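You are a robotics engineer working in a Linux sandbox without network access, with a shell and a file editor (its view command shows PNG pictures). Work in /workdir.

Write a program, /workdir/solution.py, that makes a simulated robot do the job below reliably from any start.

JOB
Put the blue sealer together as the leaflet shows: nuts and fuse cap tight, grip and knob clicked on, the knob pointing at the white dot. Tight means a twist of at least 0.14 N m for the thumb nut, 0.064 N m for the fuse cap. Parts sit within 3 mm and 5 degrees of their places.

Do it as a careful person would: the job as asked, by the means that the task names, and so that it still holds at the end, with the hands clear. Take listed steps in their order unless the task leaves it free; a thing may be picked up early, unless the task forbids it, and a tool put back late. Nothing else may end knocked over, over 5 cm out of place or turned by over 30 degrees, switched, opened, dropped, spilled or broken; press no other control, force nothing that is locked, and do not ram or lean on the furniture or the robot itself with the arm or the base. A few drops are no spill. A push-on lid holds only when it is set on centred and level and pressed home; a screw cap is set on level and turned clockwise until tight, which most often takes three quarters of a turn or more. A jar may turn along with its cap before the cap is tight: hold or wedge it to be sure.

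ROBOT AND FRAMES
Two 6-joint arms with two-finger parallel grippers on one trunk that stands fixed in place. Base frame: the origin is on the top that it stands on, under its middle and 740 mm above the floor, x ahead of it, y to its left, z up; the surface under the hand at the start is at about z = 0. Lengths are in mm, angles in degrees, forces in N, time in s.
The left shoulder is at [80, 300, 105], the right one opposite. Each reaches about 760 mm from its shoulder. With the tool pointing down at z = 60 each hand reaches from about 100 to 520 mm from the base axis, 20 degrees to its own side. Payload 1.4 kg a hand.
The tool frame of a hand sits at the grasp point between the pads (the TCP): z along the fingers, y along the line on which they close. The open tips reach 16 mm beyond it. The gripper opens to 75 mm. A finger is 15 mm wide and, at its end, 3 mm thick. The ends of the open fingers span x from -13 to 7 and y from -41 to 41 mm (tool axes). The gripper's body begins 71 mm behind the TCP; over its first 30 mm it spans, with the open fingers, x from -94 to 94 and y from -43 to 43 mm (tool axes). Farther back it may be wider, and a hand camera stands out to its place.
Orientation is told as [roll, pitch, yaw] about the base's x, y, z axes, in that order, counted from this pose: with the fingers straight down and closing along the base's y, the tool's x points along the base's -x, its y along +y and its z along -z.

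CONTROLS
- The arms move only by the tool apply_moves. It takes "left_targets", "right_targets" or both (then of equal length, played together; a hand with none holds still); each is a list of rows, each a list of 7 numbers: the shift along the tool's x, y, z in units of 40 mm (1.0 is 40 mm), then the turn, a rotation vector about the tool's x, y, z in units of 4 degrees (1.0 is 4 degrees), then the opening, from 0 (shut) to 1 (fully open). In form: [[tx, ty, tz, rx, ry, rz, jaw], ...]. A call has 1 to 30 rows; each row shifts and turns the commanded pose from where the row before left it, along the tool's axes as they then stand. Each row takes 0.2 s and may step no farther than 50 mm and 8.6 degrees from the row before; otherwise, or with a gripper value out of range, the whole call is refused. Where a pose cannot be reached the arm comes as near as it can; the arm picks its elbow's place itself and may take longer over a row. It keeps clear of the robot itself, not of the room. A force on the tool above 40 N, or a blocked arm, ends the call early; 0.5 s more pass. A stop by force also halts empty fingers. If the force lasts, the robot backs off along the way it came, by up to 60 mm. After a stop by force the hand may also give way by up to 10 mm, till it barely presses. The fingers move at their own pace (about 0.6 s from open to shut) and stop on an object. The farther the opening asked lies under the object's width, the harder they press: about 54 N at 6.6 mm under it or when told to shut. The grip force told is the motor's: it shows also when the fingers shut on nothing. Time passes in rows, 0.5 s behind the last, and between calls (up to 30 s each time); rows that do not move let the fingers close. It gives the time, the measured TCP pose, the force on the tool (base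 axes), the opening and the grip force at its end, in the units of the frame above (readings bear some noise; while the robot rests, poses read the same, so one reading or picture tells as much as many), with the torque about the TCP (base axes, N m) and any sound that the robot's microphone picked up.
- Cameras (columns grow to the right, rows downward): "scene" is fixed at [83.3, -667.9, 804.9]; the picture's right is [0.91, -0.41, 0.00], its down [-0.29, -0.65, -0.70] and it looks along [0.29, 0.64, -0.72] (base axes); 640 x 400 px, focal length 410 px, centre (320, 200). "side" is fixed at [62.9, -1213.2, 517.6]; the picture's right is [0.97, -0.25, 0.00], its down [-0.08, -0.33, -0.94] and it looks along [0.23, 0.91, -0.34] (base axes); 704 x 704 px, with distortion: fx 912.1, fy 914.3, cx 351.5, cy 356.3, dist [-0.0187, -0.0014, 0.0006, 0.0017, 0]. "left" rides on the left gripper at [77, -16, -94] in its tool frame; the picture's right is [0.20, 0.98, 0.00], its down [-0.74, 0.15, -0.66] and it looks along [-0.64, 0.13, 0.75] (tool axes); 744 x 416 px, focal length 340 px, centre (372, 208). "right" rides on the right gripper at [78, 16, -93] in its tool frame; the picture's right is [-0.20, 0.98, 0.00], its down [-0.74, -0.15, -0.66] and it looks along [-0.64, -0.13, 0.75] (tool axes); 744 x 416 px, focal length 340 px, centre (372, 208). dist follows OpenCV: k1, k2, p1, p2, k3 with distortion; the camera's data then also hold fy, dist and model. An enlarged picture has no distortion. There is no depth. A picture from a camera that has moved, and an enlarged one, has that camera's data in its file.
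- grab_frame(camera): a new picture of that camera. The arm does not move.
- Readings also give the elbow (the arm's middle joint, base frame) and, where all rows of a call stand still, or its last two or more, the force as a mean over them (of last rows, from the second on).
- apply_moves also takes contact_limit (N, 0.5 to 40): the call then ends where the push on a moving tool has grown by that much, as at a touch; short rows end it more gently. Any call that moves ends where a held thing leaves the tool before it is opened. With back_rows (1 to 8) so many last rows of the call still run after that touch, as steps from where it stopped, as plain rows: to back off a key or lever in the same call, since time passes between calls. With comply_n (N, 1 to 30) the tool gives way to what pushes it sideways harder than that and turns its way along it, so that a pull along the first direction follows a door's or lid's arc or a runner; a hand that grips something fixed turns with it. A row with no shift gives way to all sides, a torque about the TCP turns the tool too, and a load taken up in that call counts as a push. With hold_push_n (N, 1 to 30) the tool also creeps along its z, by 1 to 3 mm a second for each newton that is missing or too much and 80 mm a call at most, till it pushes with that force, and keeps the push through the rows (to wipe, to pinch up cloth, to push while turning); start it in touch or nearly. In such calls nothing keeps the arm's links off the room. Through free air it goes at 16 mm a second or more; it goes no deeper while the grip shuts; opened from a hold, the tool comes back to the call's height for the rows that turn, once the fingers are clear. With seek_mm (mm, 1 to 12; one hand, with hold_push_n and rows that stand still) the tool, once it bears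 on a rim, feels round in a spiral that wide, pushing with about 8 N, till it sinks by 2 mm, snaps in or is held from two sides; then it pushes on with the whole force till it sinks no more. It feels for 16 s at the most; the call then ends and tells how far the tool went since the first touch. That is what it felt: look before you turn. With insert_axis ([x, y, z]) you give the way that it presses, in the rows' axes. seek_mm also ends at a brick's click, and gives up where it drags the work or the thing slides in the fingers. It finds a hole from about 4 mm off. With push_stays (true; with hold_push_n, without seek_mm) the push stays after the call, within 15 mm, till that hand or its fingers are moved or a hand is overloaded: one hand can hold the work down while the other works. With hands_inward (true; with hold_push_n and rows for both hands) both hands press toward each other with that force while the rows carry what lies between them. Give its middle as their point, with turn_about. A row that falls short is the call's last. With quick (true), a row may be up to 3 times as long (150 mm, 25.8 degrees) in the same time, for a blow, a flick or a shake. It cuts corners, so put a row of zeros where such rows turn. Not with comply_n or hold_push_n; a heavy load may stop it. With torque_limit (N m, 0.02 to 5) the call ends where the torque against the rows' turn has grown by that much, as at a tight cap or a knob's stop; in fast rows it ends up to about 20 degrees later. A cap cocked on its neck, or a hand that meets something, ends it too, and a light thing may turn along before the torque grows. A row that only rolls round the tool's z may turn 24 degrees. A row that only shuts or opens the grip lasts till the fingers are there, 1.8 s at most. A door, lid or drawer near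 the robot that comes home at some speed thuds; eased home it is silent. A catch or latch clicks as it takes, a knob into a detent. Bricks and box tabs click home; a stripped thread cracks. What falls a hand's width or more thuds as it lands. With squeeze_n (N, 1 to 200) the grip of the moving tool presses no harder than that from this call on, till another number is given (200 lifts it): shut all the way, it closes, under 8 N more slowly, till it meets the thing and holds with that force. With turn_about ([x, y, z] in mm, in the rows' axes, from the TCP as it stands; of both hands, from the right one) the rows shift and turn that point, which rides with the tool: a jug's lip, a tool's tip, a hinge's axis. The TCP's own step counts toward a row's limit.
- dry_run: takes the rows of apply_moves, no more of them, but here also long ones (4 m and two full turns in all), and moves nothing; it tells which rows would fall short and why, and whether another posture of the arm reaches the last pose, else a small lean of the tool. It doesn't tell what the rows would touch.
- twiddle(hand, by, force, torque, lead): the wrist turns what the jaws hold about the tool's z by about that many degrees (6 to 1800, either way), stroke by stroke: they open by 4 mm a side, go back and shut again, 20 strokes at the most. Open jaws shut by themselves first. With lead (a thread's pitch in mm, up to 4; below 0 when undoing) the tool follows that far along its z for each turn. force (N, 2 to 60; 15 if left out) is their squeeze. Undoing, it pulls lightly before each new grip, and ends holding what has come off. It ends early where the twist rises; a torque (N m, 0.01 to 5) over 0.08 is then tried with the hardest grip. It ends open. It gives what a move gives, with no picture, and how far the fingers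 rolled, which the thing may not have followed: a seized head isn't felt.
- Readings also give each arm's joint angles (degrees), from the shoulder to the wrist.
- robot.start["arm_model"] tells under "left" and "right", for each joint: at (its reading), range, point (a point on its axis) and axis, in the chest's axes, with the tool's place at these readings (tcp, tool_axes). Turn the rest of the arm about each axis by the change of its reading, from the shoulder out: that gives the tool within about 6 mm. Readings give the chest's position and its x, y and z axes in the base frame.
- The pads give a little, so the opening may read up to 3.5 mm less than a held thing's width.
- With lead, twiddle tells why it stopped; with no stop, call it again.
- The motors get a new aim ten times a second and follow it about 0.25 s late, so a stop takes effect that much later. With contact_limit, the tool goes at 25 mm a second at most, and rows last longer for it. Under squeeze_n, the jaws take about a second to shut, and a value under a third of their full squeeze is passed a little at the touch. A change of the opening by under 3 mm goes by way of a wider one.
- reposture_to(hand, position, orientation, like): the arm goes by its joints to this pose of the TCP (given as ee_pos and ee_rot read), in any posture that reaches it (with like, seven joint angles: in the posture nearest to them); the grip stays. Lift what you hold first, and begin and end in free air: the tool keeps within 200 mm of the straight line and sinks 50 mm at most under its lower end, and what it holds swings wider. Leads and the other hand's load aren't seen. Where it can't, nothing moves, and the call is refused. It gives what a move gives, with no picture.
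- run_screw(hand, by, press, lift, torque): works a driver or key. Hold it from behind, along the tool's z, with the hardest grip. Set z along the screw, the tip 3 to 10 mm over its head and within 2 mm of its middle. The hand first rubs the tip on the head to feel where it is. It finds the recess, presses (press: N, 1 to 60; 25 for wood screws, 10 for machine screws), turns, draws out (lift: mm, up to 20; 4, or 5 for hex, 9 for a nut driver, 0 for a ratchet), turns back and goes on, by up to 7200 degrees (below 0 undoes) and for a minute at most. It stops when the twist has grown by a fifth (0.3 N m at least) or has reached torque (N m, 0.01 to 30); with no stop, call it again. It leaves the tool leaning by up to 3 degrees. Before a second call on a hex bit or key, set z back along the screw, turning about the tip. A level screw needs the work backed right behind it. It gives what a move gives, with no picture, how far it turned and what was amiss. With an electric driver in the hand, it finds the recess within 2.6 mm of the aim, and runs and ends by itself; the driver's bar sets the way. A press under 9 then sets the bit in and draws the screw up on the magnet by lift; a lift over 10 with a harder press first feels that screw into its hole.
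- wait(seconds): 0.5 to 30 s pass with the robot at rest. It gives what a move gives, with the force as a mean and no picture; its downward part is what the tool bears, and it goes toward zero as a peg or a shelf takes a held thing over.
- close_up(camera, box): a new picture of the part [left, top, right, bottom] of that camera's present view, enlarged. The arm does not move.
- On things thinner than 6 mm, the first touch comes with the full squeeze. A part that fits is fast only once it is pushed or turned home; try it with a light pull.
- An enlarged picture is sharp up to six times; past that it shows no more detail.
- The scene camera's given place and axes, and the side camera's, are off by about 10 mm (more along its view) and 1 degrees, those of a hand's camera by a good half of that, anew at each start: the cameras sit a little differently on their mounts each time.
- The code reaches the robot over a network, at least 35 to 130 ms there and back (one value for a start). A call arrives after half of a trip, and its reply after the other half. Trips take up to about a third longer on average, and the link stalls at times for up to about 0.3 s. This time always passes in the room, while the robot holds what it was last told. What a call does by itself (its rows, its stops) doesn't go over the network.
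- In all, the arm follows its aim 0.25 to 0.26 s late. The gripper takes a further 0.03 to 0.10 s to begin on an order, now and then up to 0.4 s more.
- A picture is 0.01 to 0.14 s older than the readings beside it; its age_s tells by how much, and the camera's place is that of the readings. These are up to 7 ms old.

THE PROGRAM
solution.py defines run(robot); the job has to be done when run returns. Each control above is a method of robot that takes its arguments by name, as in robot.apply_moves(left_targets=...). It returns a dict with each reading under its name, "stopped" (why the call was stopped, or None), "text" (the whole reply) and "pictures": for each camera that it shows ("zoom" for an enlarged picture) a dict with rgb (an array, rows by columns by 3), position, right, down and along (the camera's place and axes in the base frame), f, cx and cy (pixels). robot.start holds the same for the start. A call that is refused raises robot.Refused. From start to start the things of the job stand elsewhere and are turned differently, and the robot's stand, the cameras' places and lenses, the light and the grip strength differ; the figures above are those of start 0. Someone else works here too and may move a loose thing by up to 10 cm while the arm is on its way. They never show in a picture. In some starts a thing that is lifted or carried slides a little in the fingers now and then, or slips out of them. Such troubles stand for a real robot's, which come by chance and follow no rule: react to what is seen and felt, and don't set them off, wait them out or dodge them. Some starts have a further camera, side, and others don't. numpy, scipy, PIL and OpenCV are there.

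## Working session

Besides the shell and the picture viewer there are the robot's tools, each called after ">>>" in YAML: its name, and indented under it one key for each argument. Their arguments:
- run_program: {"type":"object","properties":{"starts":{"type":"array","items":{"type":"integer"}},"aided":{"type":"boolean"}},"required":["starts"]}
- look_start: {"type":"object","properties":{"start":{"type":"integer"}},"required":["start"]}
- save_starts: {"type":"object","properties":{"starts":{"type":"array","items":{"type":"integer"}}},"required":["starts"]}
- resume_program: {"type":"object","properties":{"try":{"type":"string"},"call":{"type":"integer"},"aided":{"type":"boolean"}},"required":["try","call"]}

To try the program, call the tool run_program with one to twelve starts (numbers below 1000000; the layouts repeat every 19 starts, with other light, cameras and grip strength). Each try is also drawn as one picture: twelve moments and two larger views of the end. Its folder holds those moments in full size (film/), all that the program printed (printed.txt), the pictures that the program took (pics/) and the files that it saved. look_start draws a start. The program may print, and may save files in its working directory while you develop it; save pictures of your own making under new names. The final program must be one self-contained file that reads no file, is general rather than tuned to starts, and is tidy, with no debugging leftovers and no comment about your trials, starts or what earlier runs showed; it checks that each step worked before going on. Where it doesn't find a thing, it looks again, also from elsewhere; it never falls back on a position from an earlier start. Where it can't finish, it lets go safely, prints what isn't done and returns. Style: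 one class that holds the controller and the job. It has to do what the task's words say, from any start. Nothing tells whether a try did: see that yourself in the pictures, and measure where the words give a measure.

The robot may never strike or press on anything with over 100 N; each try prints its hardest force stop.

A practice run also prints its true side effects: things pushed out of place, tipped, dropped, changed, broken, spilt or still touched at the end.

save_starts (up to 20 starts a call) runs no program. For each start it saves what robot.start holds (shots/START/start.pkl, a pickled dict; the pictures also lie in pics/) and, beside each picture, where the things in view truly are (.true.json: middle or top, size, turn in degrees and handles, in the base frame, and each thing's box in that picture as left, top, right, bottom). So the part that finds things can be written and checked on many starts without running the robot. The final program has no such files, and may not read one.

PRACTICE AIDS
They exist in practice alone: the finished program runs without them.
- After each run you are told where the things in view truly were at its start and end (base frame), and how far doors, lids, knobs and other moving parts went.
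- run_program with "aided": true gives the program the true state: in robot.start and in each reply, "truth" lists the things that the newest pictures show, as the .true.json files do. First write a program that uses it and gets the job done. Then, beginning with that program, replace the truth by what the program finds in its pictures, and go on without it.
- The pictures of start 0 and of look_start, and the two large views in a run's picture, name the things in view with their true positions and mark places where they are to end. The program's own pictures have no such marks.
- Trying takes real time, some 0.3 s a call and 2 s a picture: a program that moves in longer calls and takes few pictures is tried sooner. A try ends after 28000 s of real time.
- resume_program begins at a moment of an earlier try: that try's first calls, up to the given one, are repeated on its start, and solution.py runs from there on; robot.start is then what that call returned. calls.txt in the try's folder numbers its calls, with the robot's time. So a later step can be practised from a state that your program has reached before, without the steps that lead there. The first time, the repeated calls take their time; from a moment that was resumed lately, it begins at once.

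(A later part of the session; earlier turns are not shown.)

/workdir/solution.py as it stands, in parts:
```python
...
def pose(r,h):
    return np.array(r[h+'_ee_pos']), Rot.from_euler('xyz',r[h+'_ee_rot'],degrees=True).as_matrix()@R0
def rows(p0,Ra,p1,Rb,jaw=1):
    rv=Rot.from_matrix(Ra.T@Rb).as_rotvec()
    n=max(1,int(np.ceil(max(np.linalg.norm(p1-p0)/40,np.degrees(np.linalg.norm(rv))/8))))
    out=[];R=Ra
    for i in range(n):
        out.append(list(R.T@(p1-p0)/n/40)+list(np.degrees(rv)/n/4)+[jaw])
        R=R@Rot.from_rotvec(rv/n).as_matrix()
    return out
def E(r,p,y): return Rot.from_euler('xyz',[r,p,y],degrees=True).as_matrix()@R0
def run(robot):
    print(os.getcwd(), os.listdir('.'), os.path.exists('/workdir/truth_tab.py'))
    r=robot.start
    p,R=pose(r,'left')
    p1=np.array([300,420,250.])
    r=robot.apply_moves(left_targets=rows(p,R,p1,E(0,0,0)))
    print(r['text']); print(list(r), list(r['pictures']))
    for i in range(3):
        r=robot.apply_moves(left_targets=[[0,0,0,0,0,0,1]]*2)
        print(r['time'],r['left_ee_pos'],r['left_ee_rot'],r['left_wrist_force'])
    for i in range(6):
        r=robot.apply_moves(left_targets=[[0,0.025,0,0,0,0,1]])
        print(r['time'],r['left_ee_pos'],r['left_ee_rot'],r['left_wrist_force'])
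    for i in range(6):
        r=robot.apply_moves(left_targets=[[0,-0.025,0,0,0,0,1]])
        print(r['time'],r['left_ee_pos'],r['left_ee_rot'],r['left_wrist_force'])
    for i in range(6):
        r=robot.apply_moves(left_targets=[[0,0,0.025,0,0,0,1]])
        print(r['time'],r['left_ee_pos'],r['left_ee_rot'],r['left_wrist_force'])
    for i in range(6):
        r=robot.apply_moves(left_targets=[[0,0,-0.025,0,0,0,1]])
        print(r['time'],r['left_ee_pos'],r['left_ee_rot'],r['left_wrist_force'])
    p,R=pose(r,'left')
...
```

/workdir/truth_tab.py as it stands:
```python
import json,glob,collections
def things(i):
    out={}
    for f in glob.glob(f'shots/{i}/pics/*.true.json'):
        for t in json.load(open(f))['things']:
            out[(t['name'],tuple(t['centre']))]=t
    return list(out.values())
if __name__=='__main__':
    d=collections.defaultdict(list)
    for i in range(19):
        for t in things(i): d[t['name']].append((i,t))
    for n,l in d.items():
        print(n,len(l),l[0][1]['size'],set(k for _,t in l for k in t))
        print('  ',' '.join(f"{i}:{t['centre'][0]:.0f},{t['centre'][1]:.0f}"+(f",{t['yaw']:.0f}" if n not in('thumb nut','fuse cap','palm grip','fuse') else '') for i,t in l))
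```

>>> run_program:
  starts: [1]

```text
start 1: the program ran to its end; ended at 28 s after 40 calls; force stops 0; side effects: none; picture: runs/003_start1/film.png
truly, at the start (base frame, mm): sealer base middle [393.0, 136.0, 45.0], turned -92.0 degrees; insulating bar middle [271.0, 129.0, 7.0], turned 80.0 degrees; heating element middle [348.0, 419.0, 18.0], turned -86.0 degrees; strip cover middle [548.0, 400.0, 8.0], turned 13.0 degrees; clamp strip middle [130.0, -61.0, 4.0], turned -142.0 degrees; clamp strip middle [596.0, -160.0, 4.0], turned 144.0 degrees; fuse middle [279.0, 474.0, 24.0], turned 94.0 degrees; pressure arm middle [217.0, 239.0, 23.0], turned -89.0 degrees; hinge pin middle [126.0, 190.0, 7.0], turned 146.0 degrees; thumb nut middle [188.0, 52.0, 9.0], turned -95.0 degrees; thumb nut middle [325.0, -57.0, 9.0], turned -74.0 degrees; thumb nut middle [282.0, -23.0, 9.0], turned -2.0 degrees; thumb nut middle [282.0, -128.0, 9.0], turned 146.0 degrees; fuse cap middle [230.0, -84.0, 11.0], turned -79.0 degrees; timer knob middle [393.0, -100.0, 9.0], turned -116.0 degrees; palm grip middle [172.0, -175.0, 13.0], turned 179.0 degrees
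truly, at the end (base frame, mm): sealer base middle [393.0, 136.0, 45.0], turned -92.0 degrees; insulating bar middle [271.0, 129.0, 7.0], turned 80.0 degrees; heating element middle [348.0, 419.0, 18.0], turned -86.0 degrees; strip cover middle [548.0, 400.0, 8.0], turned 13.0 degrees; clamp strip middle [130.0, -61.0, 4.0], turned -142.0 degrees; clamp strip middle [596.0, -160.0, 4.0], turned 144.0 degrees; fuse middle [279.0, 474.0, 24.0], turned 94.0 degrees; pressure arm middle [217.0, 239.0, 23.0], turned -89.0 degrees; hinge pin middle [126.0, 190.0, 7.0], turned 146.0 degrees; thumb nut middle [188.0, 52.0, 9.0], turned -95.0 degrees; thumb nut middle [325.0, -57.0, 9.0], turned -74.0 degrees; thumb nut middle [282.0, -23.0, 9.0], turned -2.0 degrees; thumb nut middle [282.0, -128.0, 9.0], turned 146.0 degrees; fuse cap middle [230.0, -84.0, 11.0], turned -79.0 degrees; timer knob middle [393.0, -100.0, 9.0], turned -116.0 degrees; palm grip middle [172.0, -175.0, 13.0], turned 179.0 degrees
]
2.3 [363.6, 334.4, 158.4] [-0.4, 1.0, 0.2] [0.1, -0.4, -0.8]
3.3 [363.6, 334.4, 158.5] [-0.4, 1.0, 0.2] [-1.0, -0.2, 0.1]
4.3 [363.7, 334.5, 158.6] [-0.4, 1.0, 0.2] [0.4, -1.1, -0.3]
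5.1 [363.6, 335.6, 158.9] [-0.4, 0.9, 0.1] [0.5, -0.3, -0.7]
6.0 [363.3, 336.8, 159.9] [-0.4, 0.7, 0.2] [0.4, 0.2, 0.5]
6.9 [363.1, 338.1, 160.3] [-0.4, 0.6, 0.2] [0.8, -0.5, -0.1]
7.7 [363.1, 338.1, 160.3] [-0.4, 0.6, 0.2] [0.3, 0.5, 0.3]
8.5 [362.9, 339.4, 160.5] [-0.4, 0.5, 0.2] [1.9, -0.2, 0.3]
9.4 [362.8, 341.0, 160.2] [-0.4, 0.6, 0.2] [0.4, -0.6, 0.0]
10.2 [362.8, 340.8, 160.3] [-0.4, 0.6, 0.1] [0.1, 0.0, -0.4]
11.0 [362.8, 340.8, 160.3] [-0.4, 0.6, 0.1] [-1.3, -0.2, -0.1]
11.8 [363.1, 339.8, 160.2] [-0.4, 0.6, 0.0] [-0.5, -0.6, -0.3]
12.6 [363.2, 339.3, 160.2] [-0.4, 0.6, 0.0] [0.1, -0.9, 0.1]
13.5 [363.0, 339.2, 160.2] [-0.4, 0.6, 0.0] [0.0, 0.0, -0.5]
14.3 [363.3, 337.5, 160.6] [-0.4, 0.6, 0.0] [-0.8, 0.0, -0.2]
15.1 [363.5, 337.4, 160.5] [-0.4, 0.5, 0.0] [1.2, 0.2, 0.1]
15.9 [363.5, 337.4, 160.5] [-0.4, 0.5, 0.0] [0.0, -0.4, 0.7]
16.8 [363.2, 337.4, 158.6] [-0.4, 0.6, 0.0] [0.9, 0.2, 0.1]
17.6 [363.1, 337.5, 158.6] [-0.4, 0.6, 0.0] [1.8, 1.0, 1.1]
18.4 [362.0, 337.1, 156.4] [-0.4, 0.8, 0.0] [1.3, 0.5, 1.2]
19.2 [362.0, 337.1, 156.3] [-0.4, 0.8, 0.0] [1.4, 0.1, -0.4]
20.1 [362.0, 337.0, 156.3] [-0.4, 0.8, 0.0] [1.0, 0.5, 0.7]
20.9 [361.9, 337.0, 156.4] [-0.4, 0.8, 0.0] [0.2, 0.5, -0.6]
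21.7 [362.0, 336.7, 156.8] [-0.4, 0.8, 0.0] [-0.8, -0.1, -0.2]
22.5 [362.1, 336.8, 156.9] [-0.4, 0.8, 0.0] [-0.8, 0.4, -0.2]
23.4 [362.6, 336.8, 157.8] [-0.4, 0.6, 0.0] [1.0, 0.3, -1.4]
24.2 [361.9, 336.9, 157.9] [-0.4, 0.8, 0.0] [-0.3, 0.0, -1.2]
time: 26.0
left_ee_pos: [329.8, 147.8, 258.4]
left_ee_rot: [0.7, -33.9, -0.6]
left_wrist_force: [0.5, -0.5, -1.0]
left_torque: [0.01, 0.06, -0.02]
left_grip_width: 74.8
left_grasp_force: 0.0
left_joint angles: [35.8, -3.4, 0.0, 79.4, 75.5, 109.4, 30.4]
left_elbow: [60.4, 298.7, 369.8]
right_ee_pos: [398.6, -295.3, 124.6]
right_ee_rot: [0.3, 0.5, -0.2]
right_wrist_force: [-0.1, -0.4, -0.3]
right_torque: [0.03, 0.0, -0.03]
right_grip_width: 74.7
right_grasp_force: 0.0
right_joint angles: [0.6, 25.5, 0.0, 73.5, 81.5, 89.7, 0.7]
right_elbow: [193.5, -301.7, 340.7]
left joints allow a turn about the tool's z of: [160.0, -90.0]
chest position: [-0.0, -0.0, 104.9]
chest axes: [[1.0, 0.0, 0.0], [0.0, 1.0, 0.0], [0.0, 0.0, 1.0]]
taken
{'stopped': None, 'text': 'every row is in reach', 'every row is in reach': '', 'pictures': {}}
['Refused', 'start']
```

```bash
cd /workdir; head -30 runs/003_start1/printed.txt | cut -c1-900; ls runs/003_start1/pics | grep png | tr '\n' ' '
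```

```text
/workdir/runs/003_start1 ['.link', 'solution.py', 'printed.txt', 'pics'] True
time: 1.2
left_ee_pos: [363.5, 334.4, 158.3]
left_ee_rot: [-0.4, 1.1, 0.2]
left_wrist_force: [-0.7, -0.2, -1.1]
left_torque: [0.03, 0.02, -0.03]
left_grip_width: 74.8
left_grasp_force: 0.0
left_joint angles: [-5.8, 18.8, 0.0, 75.1, 87.1, 89.7, -5.6]
left_elbow: [165.4, 311.4, 354.2]
left hand out of reach, approached as far as the arm can: row 3 (row 3: joint 4 at its end (1 is at the shoulder); short by 34.0 mm and 0.0 degrees)
right_ee_pos: [398.6, -295.2, 124.6]
right_ee_rot: [0.3, 0.5, -0.2]
right_wrist_force: [-0.5, -0.2, 0.2]
right_torque: [-0.02, 0.01, 0.0]
right_grip_width: 74.7
right_grasp_force: 0.1
right_joint angles: [0.6, 25.5, 0.0, 73.5, 81.5, 89.7, 0.7]
right_elbow: [193.5, -301.7, 340.7]
left joints allow a turn about the tool's z of: [110.0, -130.0]
chest position: [-0.0, -0.0, 104.9]
chest axes: [[1.0, 0.0, 0.0], [0.0, 1.0, 0.0], [0.0, 0.0, 1.0]]
['stopped', 'text', 'time', 'left_ee_pos', 'left_ee_rot', 'left_wrist_force', 'left_torque', 'left_grip_width', 'left_grasp_force', 'left_joint angles', 'left_elbow', 'left hand out of reach, approached as far as the arm can', 'right_ee_pos', 'right_ee_rot', 'right_wrist_force', 'right_torque', 'right_grip_width', 'right_grasp_force', 'right_joint angles', 'right_elbow', "left joints allow a turn about the tool's z of", 'chest position', 'chest axes', 'pictures'] []
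2.3 [363.6, 334.4, 158.4] [-0.4, 1.0, 0.2] [0.1, -0.4, -0.8]
3.3 [363.6, 334.4, 158.5] [-0.4, 1.0, 0.2] [-1.0, -0.2, 0.1]
4.3 [363.7, 334.5, 158.6] [-0.4, 1.0, 0.2] [0.4, -1.1, -0.3]
5.1 [363.6, 335.6, 158.9] [-0.4, 0.9, 0.1] [0.5, -0.3, -0.7]
6.0 [363.3, 336.8, 159.9] [-0.4, 0.7, 0.2] [0.4, 0.2, 0.5]
6.9 [363.1, 338.1, 160.3] [-0.4, 0.6, 0.2] [0.8, -0.5, -0.1]
7.7 [363.1, 338.1, 160.3] [-0.4, 0.6, 0.2] [0.3, 0.5, 0.3]
000_left.png 000_right.png 000_scene.png 000_side.png 034_left.png 036_zoom.png 037_zoom.png 038_zoom.png 039_zoom.png 040_zoom.png 041_zoom.png 042_zoom.png 043_zoom.png 044_zoom.png 
```

View /workdir/runs/003_start1/pics/034_left.png

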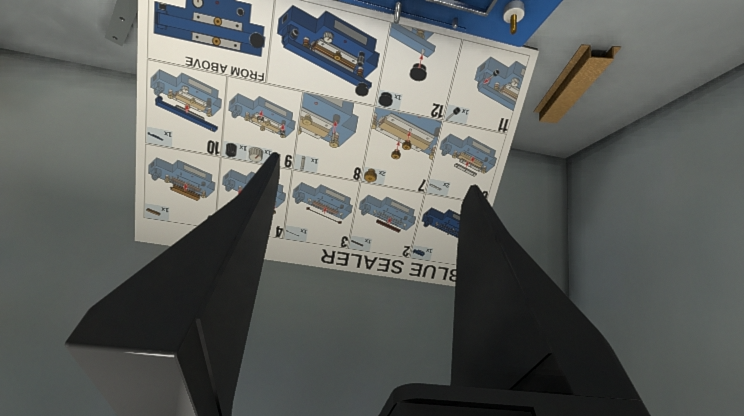

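```bash
cd /workdir; python3 - <<'E'
s=open('solution.py').read()
s=s[:s.index('def run')]
s+='''
def run(robot):
    r=robot.start
    p,R=pose(r,'left')
    r=robot.apply_moves(left_targets=rows(p,R,np.array([330,150,260.]),E(0,-35,0)))
    for y in (0,105):
      for x in (130,325):
        robot.close_up(camera='left',box=[x,y,x+210,y+117])
    p,R=pose(r,'left')
    r=robot.apply_moves(left_targets=rows(p,R,np.array([370,150,340.]),E(0,-52,0)))
    robot.grab_frame(camera='left')
    for y in (0,105):
      for x in (130,325):
        robot.close_up(camera='left',box=[x,y,x+210,y+117])
'''
open('solution.py','w').write(s)
E
```

```text
(no output)
```

>>> run_program:
  starts: [1]

```text
start 1: the program ran to its end; ended at 4 s after 11 calls; force stops 0; side effects: none; picture: runs/004_start1/film.png
truly, at the start (base frame, mm): sealer base middle [393.0, 136.0, 45.0], turned -92.0 degrees; insulating bar middle [271.0, 129.0, 7.0], turned 80.0 degrees; heating element middle [348.0, 419.0, 18.0], turned -86.0 degrees; strip cover middle [548.0, 400.0, 8.0], turned 13.0 degrees; clamp strip middle [130.0, -61.0, 4.0], turned -142.0 degrees; clamp strip middle [596.0, -160.0, 4.0], turned 144.0 degrees; fuse middle [279.0, 474.0, 24.0], turned 94.0 degrees; pressure arm middle [217.0, 239.0, 23.0], turned -89.0 degrees; hinge pin middle [126.0, 190.0, 7.0], turned 146.0 degrees; thumb nut middle [188.0, 52.0, 9.0], turned -95.0 degrees; thumb nut middle [325.0, -57.0, 9.0], turned -74.0 degrees; thumb nut middle [282.0, -23.0, 9.0], turned -2.0 degrees; thumb nut middle [282.0, -128.0, 9.0], turned 146.0 degrees; fuse cap middle [230.0, -84.0, 11.0], turned -79.0 degrees; timer knob middle [393.0, -100.0, 9.0], turned -116.0 degrees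; palm grip middle [172.0, -175.0, 13.0], turned 179.0 degrees
truly, at the end (base frame, mm): sealer base middle [393.0, 136.0, 45.0], turned -92.0 degrees; insulating bar middle [271.0, 129.0, 7.0], turned 80.0 degrees; heating element middle [348.0, 419.0, 18.0], turned -86.0 degrees; strip cover middle [548.0, 400.0, 8.0], turned 13.0 degrees; clamp strip middle [130.0, -61.0, 4.0], turned -142.0 degrees; clamp strip middle [596.0, -160.0, 4.0], turned 144.0 degrees; fuse middle [279.0, 474.0, 24.0], turned 94.0 degrees; pressure arm middle [217.0, 239.0, 23.0], turned -89.0 degrees; hinge pin middle [126.0, 190.0, 7.0], turned 146.0 degrees; thumb nut middle [188.0, 52.0, 9.0], turned -95.0 degrees; thumb nut middle [325.0, -57.0, 9.0], turned -74.0 degrees; thumb nut middle [282.0, -23.0, 9.0], turned -2.0 degrees; thumb nut middle [282.0, -128.0, 9.0], turned 146.0 degrees; fuse cap middle [230.0, -84.0, 11.0], turned -79.0 degrees; timer knob middle [393.0, -100.0, 9.0], turned -116.0 degrees; palm grip middle [172.0, -175.0, 13.0], turned 179.0 degrees
```

```bash
cd /workdir; python3 - <<'E'
import glob,numpy as np
from PIL import Image
d=sorted(glob.glob('runs/*'))[-1]
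fs=sorted(glob.glob(d+'/pics/*zoom.png'))
a=[np.array(Image.open(f).convert('RGB')) for f in fs]
print([x.shape for x in a])
for k in (0,1):
    b=a[4*k:4*k+4]
    Image.fromarray(np.vstack([np.hstack(b[:2]),np.hstack(b[2:])])[::-1,::-1]).save(f'pics/leaf{k}.png')
E
```

```text
[(416, 744, 3), (416, 744, 3), (416, 744, 3), (416, 744, 3), (416, 744, 3), (416, 744, 3), (416, 744, 3), (416, 744, 3)]
```

View /workdir/pics/leaf0.png

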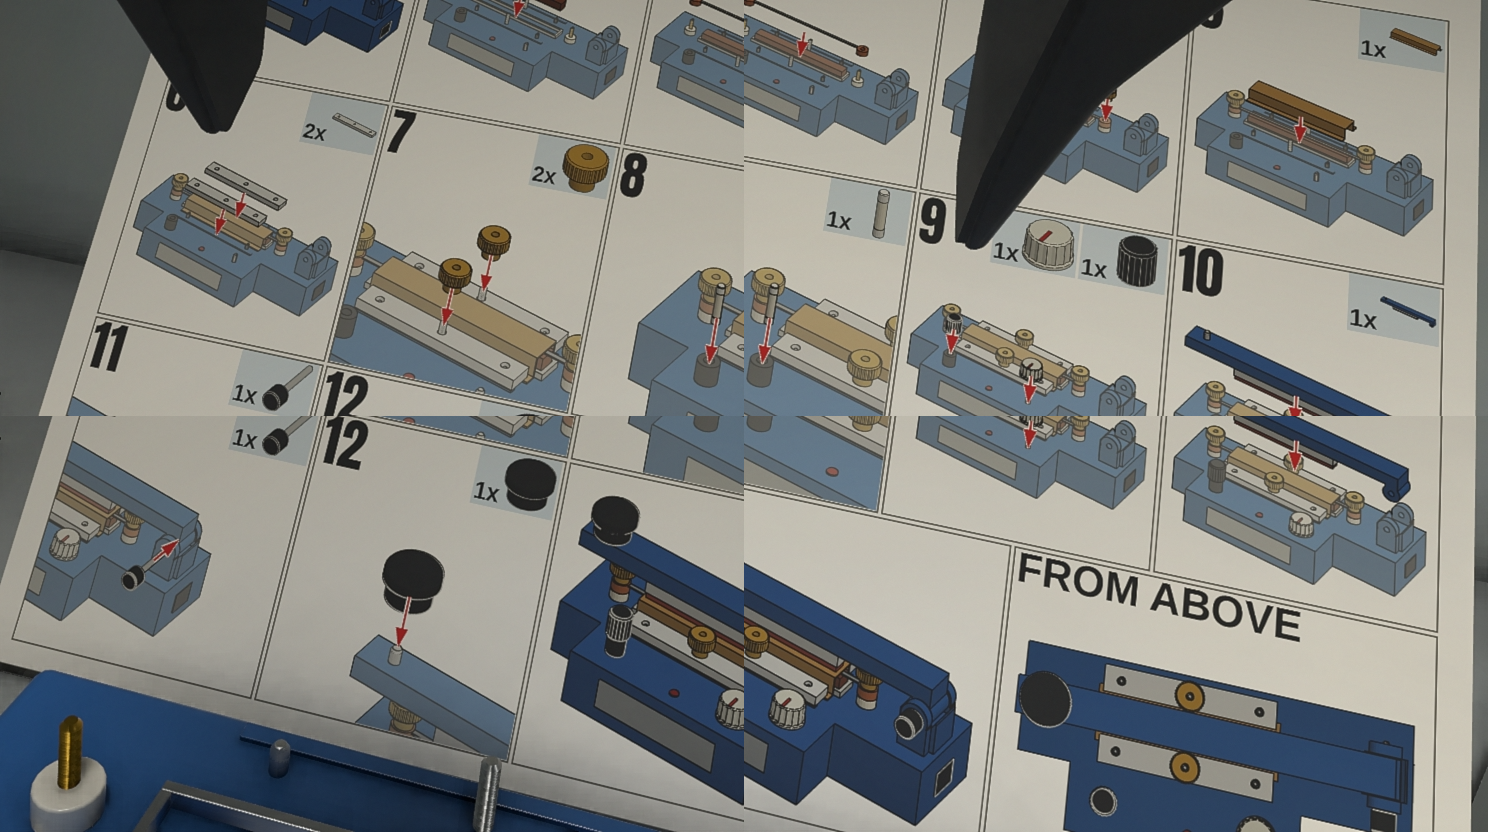

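View /workdir/pics/leaf1.png

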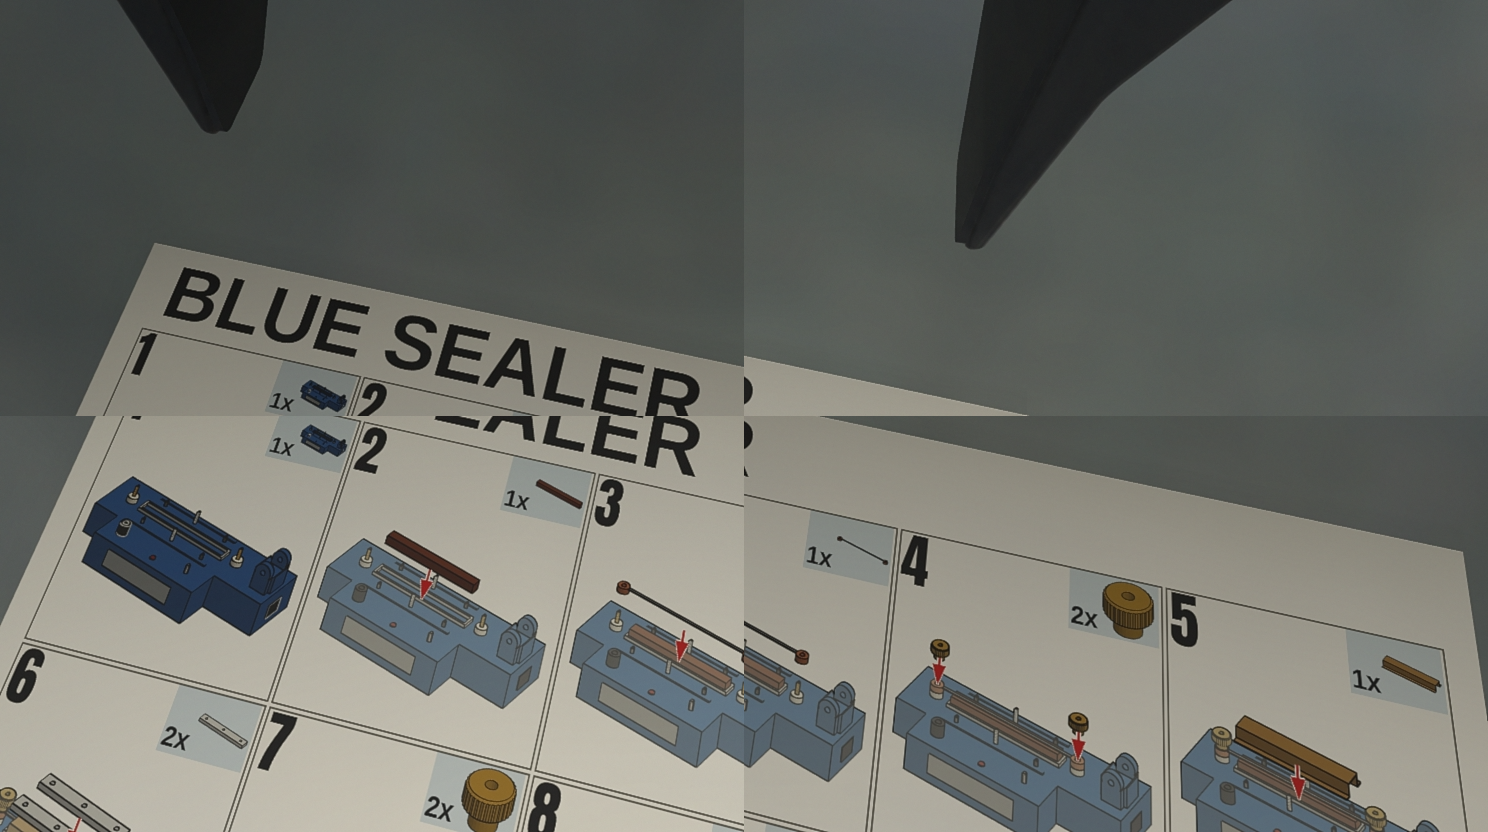

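```bash
cd /workdir; mkdir -p dev
python3 - <<'E'
import pickle,numpy as np
from scipy.spatial.transform import Rotation as Rot
np.set_printoptions(precision=3,suppress=True)
for i in (0,3,9):
  s=pickle.load(open(f'shots/{i}/start.pkl','rb'))
  for h in ('left','right'):
    m=s['arm_model'][h]
    P=np.array(m['point']);A=np.array(m['axis']);q=np.array(m['at']);t=np.array(m['tcp']);T=np.array(m['tool_axes']).T
    tgt=np.array([0,0,0,90,90,90,0.])
    for j in range(6,-1,-1):
        if j==2: continue
        R=Rot.from_rotvec(A[j]/np.linalg.norm(A[j])*np.radians(tgt[j]-q[j])).as_matrix()
        for k in range(j+1,7):
            P[k]=P[j]+R@(P[k]-P[j]);A[k]=R@A[k]
        t=P[j]+R@(t-P[j]);T=R@T
    print(i,h,P[[0,1,3,4,5,6]].tolist().__repr__()[:0],P[[0,1,3,4,5,6]].ravel(),A[[0,1,3,4,5,6]].ravel(),t,T.ravel(),s['chest position'])
E
```

```text
0 left  [ 60.    300.    -40.9    80.001 299.982  -0.     79.953 299.989 264.03
 324.989 299.976 323.965 364.5   300.036 250.017 324.957 300.055 214.664] [ 0.  0. -1.  0.  1.  0.  0.  1.  0.  0.  1.  0.  1. -0. -0.  0. -0.  1.] [281.006 300.015  83.71 ] [-1. -0. -0. -0.  1.  0.  0.  0. -1.] [-0.1, -0.0, 105.0]
0 right  [  60.    -300.     -40.9     80.001 -299.957   -0.      79.996 -299.943
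  264.084  325.013 -300.017  323.989  364.515 -300.019  250.067  324.934
 -300.032  214.775] [ 0.  0.  1.  0.  1.  0.  0.  1. -0.  0.  1. -0. -1.  0.  0. -0.  0. -1.] [ 280.98  -300.024   83.703] [-1.  0. -0.  0.  1.  0.  0.  0. -1.] [-0.1, -0.0, 105.0]
3 left  [ 60.    300.    -40.9    80.001 299.968  -0.     80.014 299.993 264.002
 324.941 300.005 324.017 364.499 300.031 250.012 324.964 299.981 214.712] [ 0.  0. -1.  0.  1.  0.  0.  1. -0.  0.  1.  0.  1. -0.  0. -0.  0.  1.] [280.954 300.009  83.771] [-1.  0.  0.  0.  1. -0. -0. -0. -1.] [-0.0, 0.1, 105.3]
3 right  [  60.    -300.     -40.9     80.001 -299.943   -0.      79.938 -299.963
  264.032  325.016 -299.963  323.999  364.463 -299.939  249.996  325.009
 -299.962  214.79 ] [ 0.  0.  1. -0.  1.  0. -0.  1.  0. -0.  1.  0. -1. -0.  0. -0. -0. -1.] [ 280.98  -300.004   83.713] [-1. -0. -0. -0.  1. -0. -0. -0. -1.] [-0.0, 0.1, 105.3]
9 left  [ 60.    300.    -40.9    80.001 299.968  -0.     79.927 299.992 264.051
 324.922 300.001 324.    364.426 300.018 249.984 324.924 299.996 214.671] [ 0.  0. -1.  0.  1.  0.  0.  1. -0.  0.  1. -0.  1. -0.  0. -0.  0.  1.] [281.012 300.001  83.728] [-1.  0.  0. -0.  1. -0. -0. -0. -1.] [0.1, -0.0, 104.9]
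9 right  [  60.    -300.     -40.9     80.001 -299.961    0.      79.961 -299.966
  264.002  325.061 -299.985  323.953  364.504 -299.993  249.95   325.04
 -300.011  214.739] [ 0.  0.  1.  0.  1.  0.  0.  1.  0.  0.  1. -0. -1.  0.  0. -0. -0. -1.] [ 281.054 -300.002   83.742] [-1.  0. -0.  0.  1. -0.  0. -0. -1.] [0.1, -0.0, 104.9]
```

```bash
cd /workdir; cat > dev/kin.py <<'E'
import numpy as np
from scipy.spatial.transform import Rotation as Rot
R0=np.diag([-1.,1,-1])
SIDE={'left':1,'right':-1}
def rx(a): c,s=np.cos(np.radians(a)),np.sin(np.radians(a)); return np.array([[1,0,0],[0,c,-s],[0,s,c]])
def ry(a): c,s=np.cos(np.radians(a)),np.sin(np.radians(a)); return np.array([[c,0,s],[0,1,0],[-s,0,c]])
def rz(a): c,s=np.cos(np.radians(a)),np.sin(np.radians(a)); return np.array([[c,-s,0],[s,c,0],[0,0,1]])
def T(R=np.eye(3),p=(0,0,0)):
    M=np.eye(4);M[:3,:3]=R;M[:3,3]=p;return M
def inv(M): return T(M[:3,:3].T,-M[:3,:3].T@M[:3,3])
def E(r,p,y): return rz(y)@ry(p)@rx(r)@R0
def joints(r,h):
    q=r[h+'_joint angles'];s=SIDE[h]
    return np.array([-s*q[0],q[1],q[3]-90,q[4]-90,s*(q[5]-90),s*q[6]])
def chain(h,a):
    out=[T(rz(a[0]),(60,300*SIDE[h],105))]
    for R,p in ((ry(a[1]),(20,0,0)),(ry(a[2]),(0,0,264)),(ry(a[3]),(245,0,60)),(rx(a[4]),(0,0,-74)),(rz(a[5]),(0,0,0)),(R0,(-44,0,-166.3))):
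        out.append(out[-1]@T(R,p))
    return out
def fk(h,a): return chain(h,a)[-1]
LO=np.array([-148,-88,-88,-178,-88,-118.]);HI=np.array([148,118,85,-2,88,118.])
def ik(h,M):
    R=M[:3,:3];W=M[:3,3]-R@[44,0,166.3]-[60,300*SIDE[h],105]
    a1=np.degrees(np.arctan2(W[1],W[0]))
    Q=rz(-a1)@R@R0
    pitch=np.degrees(np.arctan2(Q[0,2],Q[2,2]));a5=-np.degrees(np.arcsin(np.clip(Q[1,2],-1,1)));a6=np.degrees(np.arctan2(Q[1,0],Q[1,1]))
    x=np.hypot(W[0],W[1])-20+74*np.sin(np.radians(pitch));z=W[2]+74*np.cos(np.radians(pitch))
    d=np.hypot(x,z);L=np.hypot(245,60)
    if d>264+L-1e-6 or d<30: return None
    a2=np.degrees(np.arctan2(x,z)-np.arccos((264**2+d*d-L*L)/(2*264*d)))
    bend=180-np.degrees(np.arccos((264**2+L*L-d*d)/(2*264*L)))
    a3=bend-np.degrees(np.arctan2(245,60))
    return np.array([a1,a2,a3,pitch-a2-a3,a5,a6])
def margin(h,M):
    a=ik(h,M)
    if a is None: return -99
    return min((a-LO).min(),(HI-a).min(),a[2]+76.2)
def pose(r,h): return T(E(*r[h+'_ee_rot']),r[h+'_ee_pos'])
E
cd dev; python3 - <<'E'
from kin import *
import pickle
np.set_printoptions(precision=2,suppress=True)
for i in (0,3,9):
  s=pickle.load(open(f'../shots/{i}/start.pkl','rb'))
  for h in SIDE:
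    a=joints(s,h);print(fk(h,a)[:3,3]-s[h+'_ee_pos'],ik(h,pose(s,h))-a)
for pitch in (0,-10,-20,-30):
  print('pitch',pitch)
  for z in (5,60,90,120,150,180,220):
    ok=[r for r in range(30,700,2) if margin('left',T(E(0,pitch,0),(60+r,300,z)))>0]
    print('  ',z,ok and (ok[0],ok[-1]),end='')
  print()
E
```

```text
[ 0.12  0.32 -0.05] [-0.06 -0.03  0.03 -0.01  0.   -0.04]
[-0.22 -0.15 -0.19] [ 0.03  0.06 -0.13  0.07  0.01  0.07]
[ 0.39 -0.15 -0.16] [ 0.02 -0.1   0.1  -0.01 -0.   -0.02]
[-0.05 -0.05 -0.02] [ 0.   -0.09  0.11 -0.12  0.01 -0.  ]
[ 0.08 -0.25 -0.28] [-0.   -0.02 -0.04  0.05  0.09  0.  ]
[0.17 0.47 0.02] [-0.09  0.05 -0.06  0.1   0.01 -0.01]
pitch 0
   5 (30, 470)   60 (30, 444)   90 (30, 420)   120 (56, 390)   150 (102, 344)   180 (216, 230)   220 []
pitch -10
   5 (30, 514)   60 (30, 494)   90 (30, 478)   120 (48, 458)   150 (76, 428)   180 (116, 388)   220 []
pitch -20
   5 (30, 556)   60 (30, 538)   90 (30, 524)   120 (42, 508)   150 (62, 490)   180 (86, 464)   220 (136, 416)
pitch -30
   5 (60, 600)   60 (46, 582)   90 (46, 570)   120 (46, 556)   150 (50, 538)   180 (66, 518)   220 (96, 484)
```

```bash
cd /workdir; df -h . | tail -1; cat > dev/rob.py <<'E'
import numpy as np, pickle
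from kin import *
CAM={'left':([77,-16,-94],[0.20,0.98,0.00],[-0.74,0.15,-0.66],[-0.64,0.13,0.75]),'right':([78,16,-93],[-0.20,0.98,0.00],[-0.74,-0.15,-0.66],[-0.64,-0.13,0.75])}
def campose(p):
    u,_,v=np.linalg.svd(np.array([p['right'],p['down'],p['along']]).T)
    return T(u@v,p['position'])
class Rob:
    def __init__(s,robot):
        s.robot=robot;s.r=robot.start;s.log=[];s.jaw={'left':1,'right':1}
        s.mount={h:inv(pose(s.r,h))@campose(s.r['pictures'][h]) for h in SIDE if h in s.r['pictures']}
    def call(s,name,**k):
        r=getattr(s.robot,name)(**k)
        if 'left_ee_pos' in r: s.r=r
        s.log.append((name,k,r));return r
    def pose(s,h): return pose(s.r,h)
    def rows(s,A,B,jaw,mm=40,deg=8):
        rv=Rot.from_matrix(A[:3,:3].T@B[:3,:3]).as_rotvec();d=B[:3,3]-A[:3,3]
        n=max(1,int(np.ceil(max(np.linalg.norm(d)/mm,np.degrees(np.linalg.norm(rv))/deg))))
        out=[];R=A[:3,:3]
        for i in range(n):
            out.append([float(x) for x in list(R.T@d/n/40)+list(np.degrees(rv)/n/4)+[jaw]])
            R=R@Rot.from_rotvec(rv/n).as_matrix()
        return out
    def go(s,h,B,jaw=None,mm=40,deg=8,**k):
        if jaw is not None: s.jaw[h]=jaw
        rows=s.rows(s.pose(h),B,s.jaw[h],mm,deg)
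        for i in range(0,len(rows),30):
            r=s.call('apply_moves',**{h+'_targets':rows[i:i+30]},**k)
            if r['stopped']: print('STOP',r['stopped']);break
        for key in r:
            if 'out of reach' in key: print(key,r[key])
        return r
    def grab(s,c,tag=''):
        r=s.call('grab_frame',camera=c);p=r['pictures'][c];p['tag']=tag;p['r']=s.r;return p
    def zoom(s,c,u,v,z,tag=''):
        w,hh=744/z/2,416/z/2
        u=min(max(u,w),744-w);v=min(max(v,hh),416-hh)
        r=s.call('close_up',camera=c,box=[int(round(x)) for x in (u-w,v-hh,u+w,v+hh)]);p=r['pictures']['zoom'];p['tag']=tag;p['r']=s.r;return p
    def view(s,h,target,dist,pitch,yaw,v=110):
        R=E(0,pitch,yaw);C=T(R)@s.mount[h]
        ray=C[:3,:3]@np.array([0,(v-208)/340.2,1]);ray/=np.linalg.norm(ray)
        return T(R,np.array(target)-ray*dist-C[:3,3])
    def save(s): pickle.dump(s.log,open('log.pkl','wb'))
def proj(p,X):
    C=campose(p);x=(np.atleast_2d(X)-C[:3,3])@C[:3,:3]
    return np.c_[x[:,0]/x[:,2]*p['f']+p['cx'],x[:,1]/x[:,2]*p['f']+p['cy']]
E
cat > solution.py <<'E'
import sys; sys.path.insert(0,'/workdir/dev')
from rob import *
def run(robot):
    b=Rob(robot);h='left'
    c=np.array([405,231,50.])
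    for pitch,yaw,dist in ((0,0,200),(10,0,190),(-25,0,240),(0,-40,200),(-10,-80,230),(0,40,200),(-10,80,230)):
        M=b.view(h,c,dist,pitch,yaw,v=100)
        print(pitch,yaw,M[:3,3].round(),margin(h,M))
        if margin(h,M)<0 or M[2,3]<115: continue
        b.go(h,M)
        p=b.grab(h,'base')
        for u in (186,372,558):
            b.zoom(h,u,95,2.8,'base')
    b.save()
E
python3 - <<'E'
import sys; sys.path.insert(0,'/workdir/dev')
from rob import *
class R: start=pickle.load(open('shots/5/start.pkl','rb'))
b=Rob(R);h='left';c=np.array([405,231,50.])
print(b.mount['left'].round(4),b.mount['right'].round(4))
for pitch,yaw,dist in ((0,0,200),(10,0,190),(-25,0,240),(0,-40,200),(-10,-80,230),(0,40,200),(-10,80,230)):
        M=b.view(h,c,dist,pitch,yaw,v=100)
        print(pitch,yaw,M[:3,3].round(),margin(h,M))
E
```

```text
/dev/vda        252G  1.5G   80G   2% /
[[ 2.02600e-01 -7.39100e-01 -6.42400e-01  7.68881e+01]
 [ 9.79300e-01  1.53000e-01  1.32700e-01 -1.61609e+01]
 [ 2.00000e-04 -6.56000e-01  7.54800e-01 -9.42822e+01]
 [ 0.00000e+00  0.00000e+00  0.00000e+00  1.00000e+00]] [[-2.02900e-01 -7.39200e-01 -6.42200e-01  7.63807e+01]
 [ 9.79200e-01 -1.52900e-01 -1.33400e-01  1.61882e+01]
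 [ 4.00000e-04 -6.55900e-01  7.54800e-01 -9.38362e+01]
 [ 0.00000e+00  0.00000e+00  0.00000e+00  1.00000e+00]]
0 0 [404. 231. 139.] 2.0931132370171923
10 0 [422. 232. 128.] -13.86026810477211
-25 0 [337. 228. 157.] 29.310825191191924
0 -40 [404. 232. 139.] 2.61732953447088
-10 -80 [397. 263. 163.] 3.745453126617086
0 40 [404. 231. 139.] 3.8363098440080137
-10 80 [402. 198. 163.] -1.585614623284357
```

```bash
cd /workdir; sed -i 's/((0,0,200),(10,0,190),(-25,0,240),(0,-40,200),(-10,-80,230),(0,40,200),(-10,80,230))/((0,0,190),(-25,0,240),(0,-40,190),(-12,-80,220),(0,40,190),(-14,75,215))/' solution.py
```

```text
(no output)
```

>>> run_program:
  starts: [5]

```text
start 5: the program ran to its end; ended at 15 s after 30 calls; force stops 0; side effects: none; picture: runs/005_start5/film.png
truly, at the start (base frame, mm): sealer base middle [409.0, 231.0, 45.0], turned -90.0 degrees; insulating bar middle [60.0, 463.0, 7.0], turned -107.0 degrees; heating element middle [392.0, 503.0, 18.0], turned -93.0 degrees; strip cover middle [574.0, 512.0, 8.0], turned 54.0 degrees; clamp strip middle [403.0, -23.0, 4.0], turned -89.0 degrees; clamp strip middle [553.0, -106.0, 4.0], turned 29.0 degrees; pressure arm middle [220.0, 190.0, 23.0], turned -91.0 degrees; hinge pin middle [143.0, 248.0, 7.0], turned 125.0 degrees; thumb nut middle [284.0, 72.0, 9.0], turned 107.0 degrees; thumb nut middle [293.0, -29.0, 9.0], turned 70.0 degrees; thumb nut middle [327.0, 49.0, 9.0], turned -178.0 degrees; thumb nut middle [267.0, 122.0, 9.0], turned -127.0 degrees; fuse cap middle [173.0, -74.0, 11.0], turned 77.0 degrees; timer knob middle [381.0, -129.0, 9.0], turned -2.0 degrees; palm grip middle [228.0, -15.0, 13.0], turned -63.0 degrees; black divider middle [393.0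, -267.0, 20.0], turned -90.0 degrees
truly, at the end (base frame, mm): sealer base middle [409.0, 231.0, 45.0], turned -90.0 degrees; insulating bar middle [60.0, 463.0, 7.0], turned -107.0 degrees; heating element middle [392.0, 503.0, 18.0], turned -93.0 degrees; strip cover middle [574.0, 512.0, 8.0], turned 54.0 degrees; clamp strip middle [403.0, -23.0, 4.0], turned -89.0 degrees; clamp strip middle [553.0, -106.0, 4.0], turned 29.0 degrees; fuse middle [330.0, 566.0, 24.0], turned 87.0 degrees; pressure arm middle [220.0, 190.0, 23.0], turned -91.0 degrees; hinge pin middle [143.0, 248.0, 7.0], turned 125.0 degrees; thumb nut middle [284.0, 72.0, 9.0], turned 107.0 degrees; thumb nut middle [293.0, -29.0, 9.0], turned 70.0 degrees; thumb nut middle [327.0, 49.0, 9.0], turned -178.0 degrees; thumb nut middle [267.0, 122.0, 9.0], turned -127.0 degrees; fuse cap middle [173.0, -74.0, 11.0], turned 77.0 degrees; timer knob middle [381.0, -129.0, 9.0], turned -2.0 degrees; palm grip middle [228.0, -15.0, 13.0], turned -63.0 degrees
0 0 [408. 232. 130.] 3.890182385592393
-25 0 [337. 228. 157.] 29.310825191191924
0 -40 [408. 230. 130.] 4.395743309597865
-12 -80 [398. 261. 154.] 6.534477074408599
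0 40 [407. 234. 130.] 5.8233628407892475
-14 75 [398. 200. 148.] 2.635914968633333
```

```bash
cd /workdir; cat > dev/util.py <<'E'
import glob,pickle,numpy as np,cv2
from PIL import Image
def last(k=-1): return sorted(glob.glob('/workdir/runs/*'))[k]
def run(n): return glob.glob(f'/workdir/runs/{n:03d}_*')
def pics(d=None):
    log=pickle.load(open((d or last())+'/log.pkl','rb'))
    return [p for n,k,r in log for p in r['pictures'].values()]
def sheet(ims,cols,name='s',scale=1):
    h=max(i.shape[0] for i in ims);w=max(i.shape[1] for i in ims)
    rows=-(-len(ims)//cols);S=np.zeros((rows*h,cols*w,3),np.uint8)
    for k,i in enumerate(ims): S[k//cols*h:k//cols*h+i.shape[0],k%cols*w:k%cols*w+i.shape[1]]=i
    if scale!=1: S=cv2.resize(S,None,fx=scale,fy=scale,interpolation=cv2.INTER_AREA if scale<1 else cv2.INTER_CUBIC)
    Image.fromarray(S).save(f'/workdir/pics/{name}.png')
E
cd dev; python3 -c "
from util import *
P=pics();sheet([p['rgb'] for p in P[::4]],2)
for p in P[:4]: print(p['f'],p['cx'],p['cy'])"
```

```text
340.2 372.0 208.0
951.6 892.2 524.1
951.6 372.0 524.1
951.6 -148.2 524.1
```

View /workdir/pics/s.png

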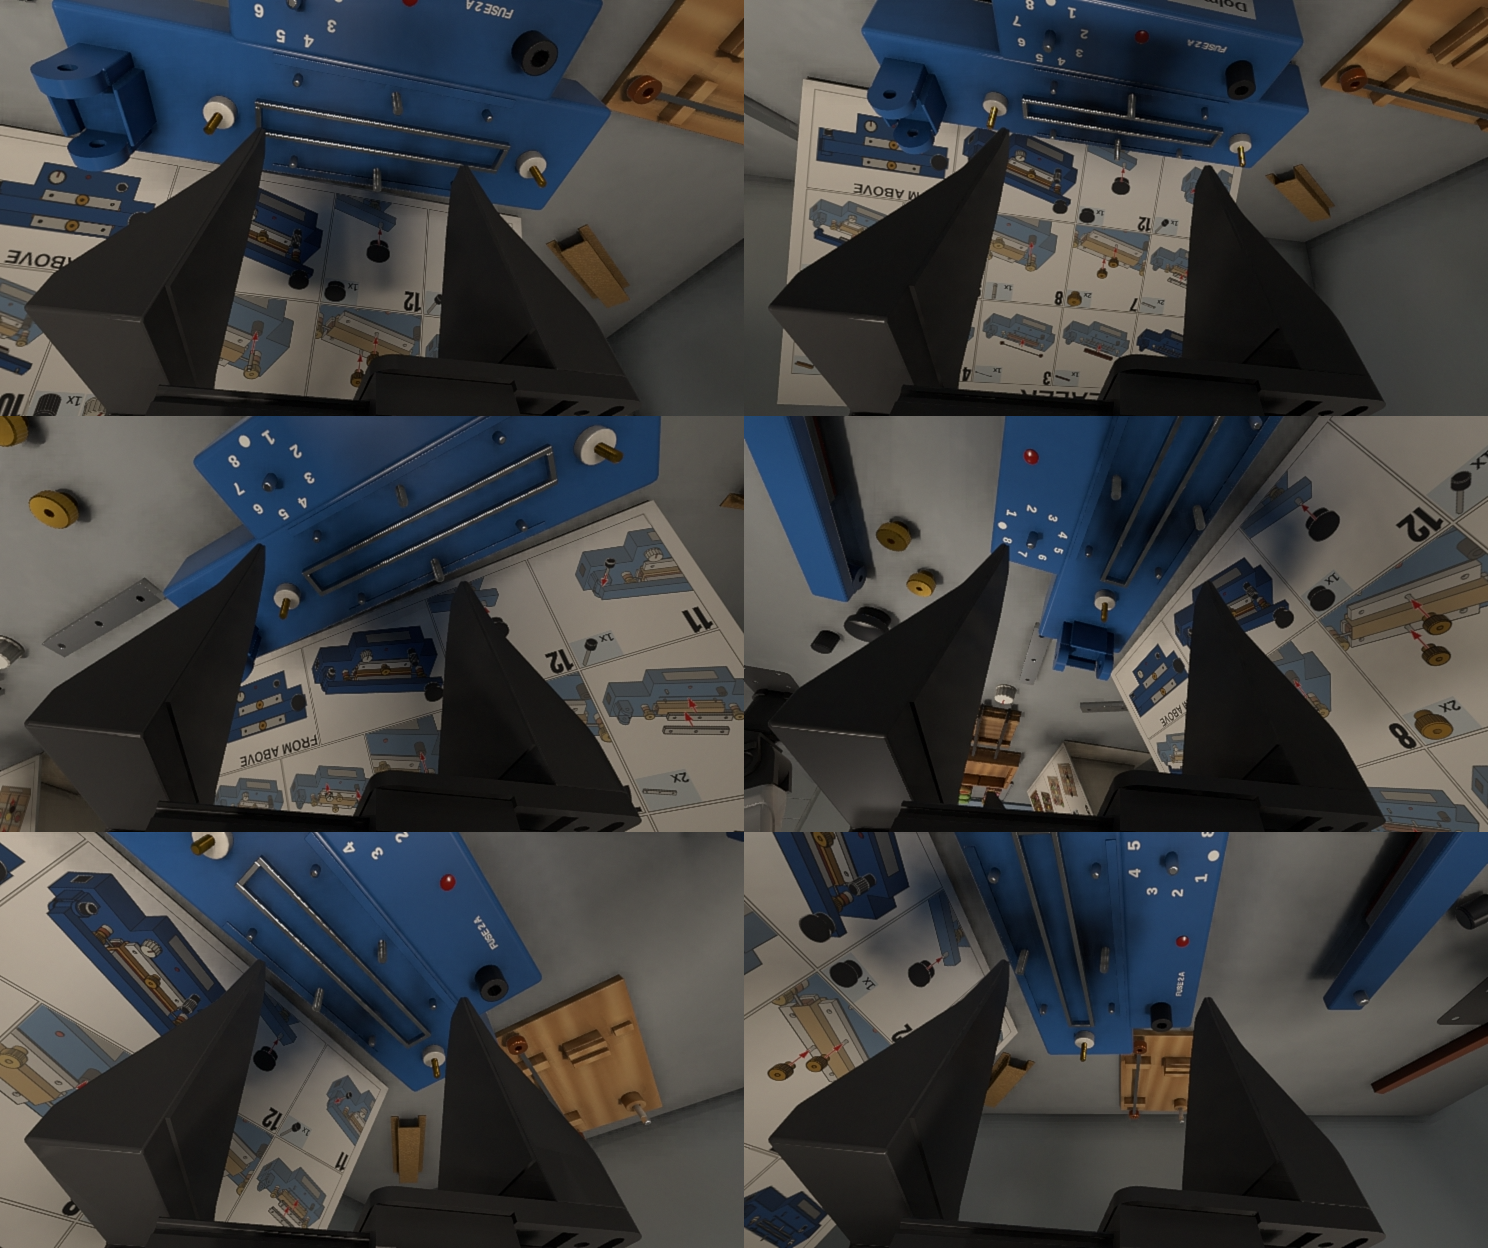

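```bash
cd /workdir/dev; python3 -c "
from util import *
P=pics();sheet([P[i]['rgb'][::-1,::-1] for i in (1,3,2,5,6,7)],2)"
```

```text
(no output)
```

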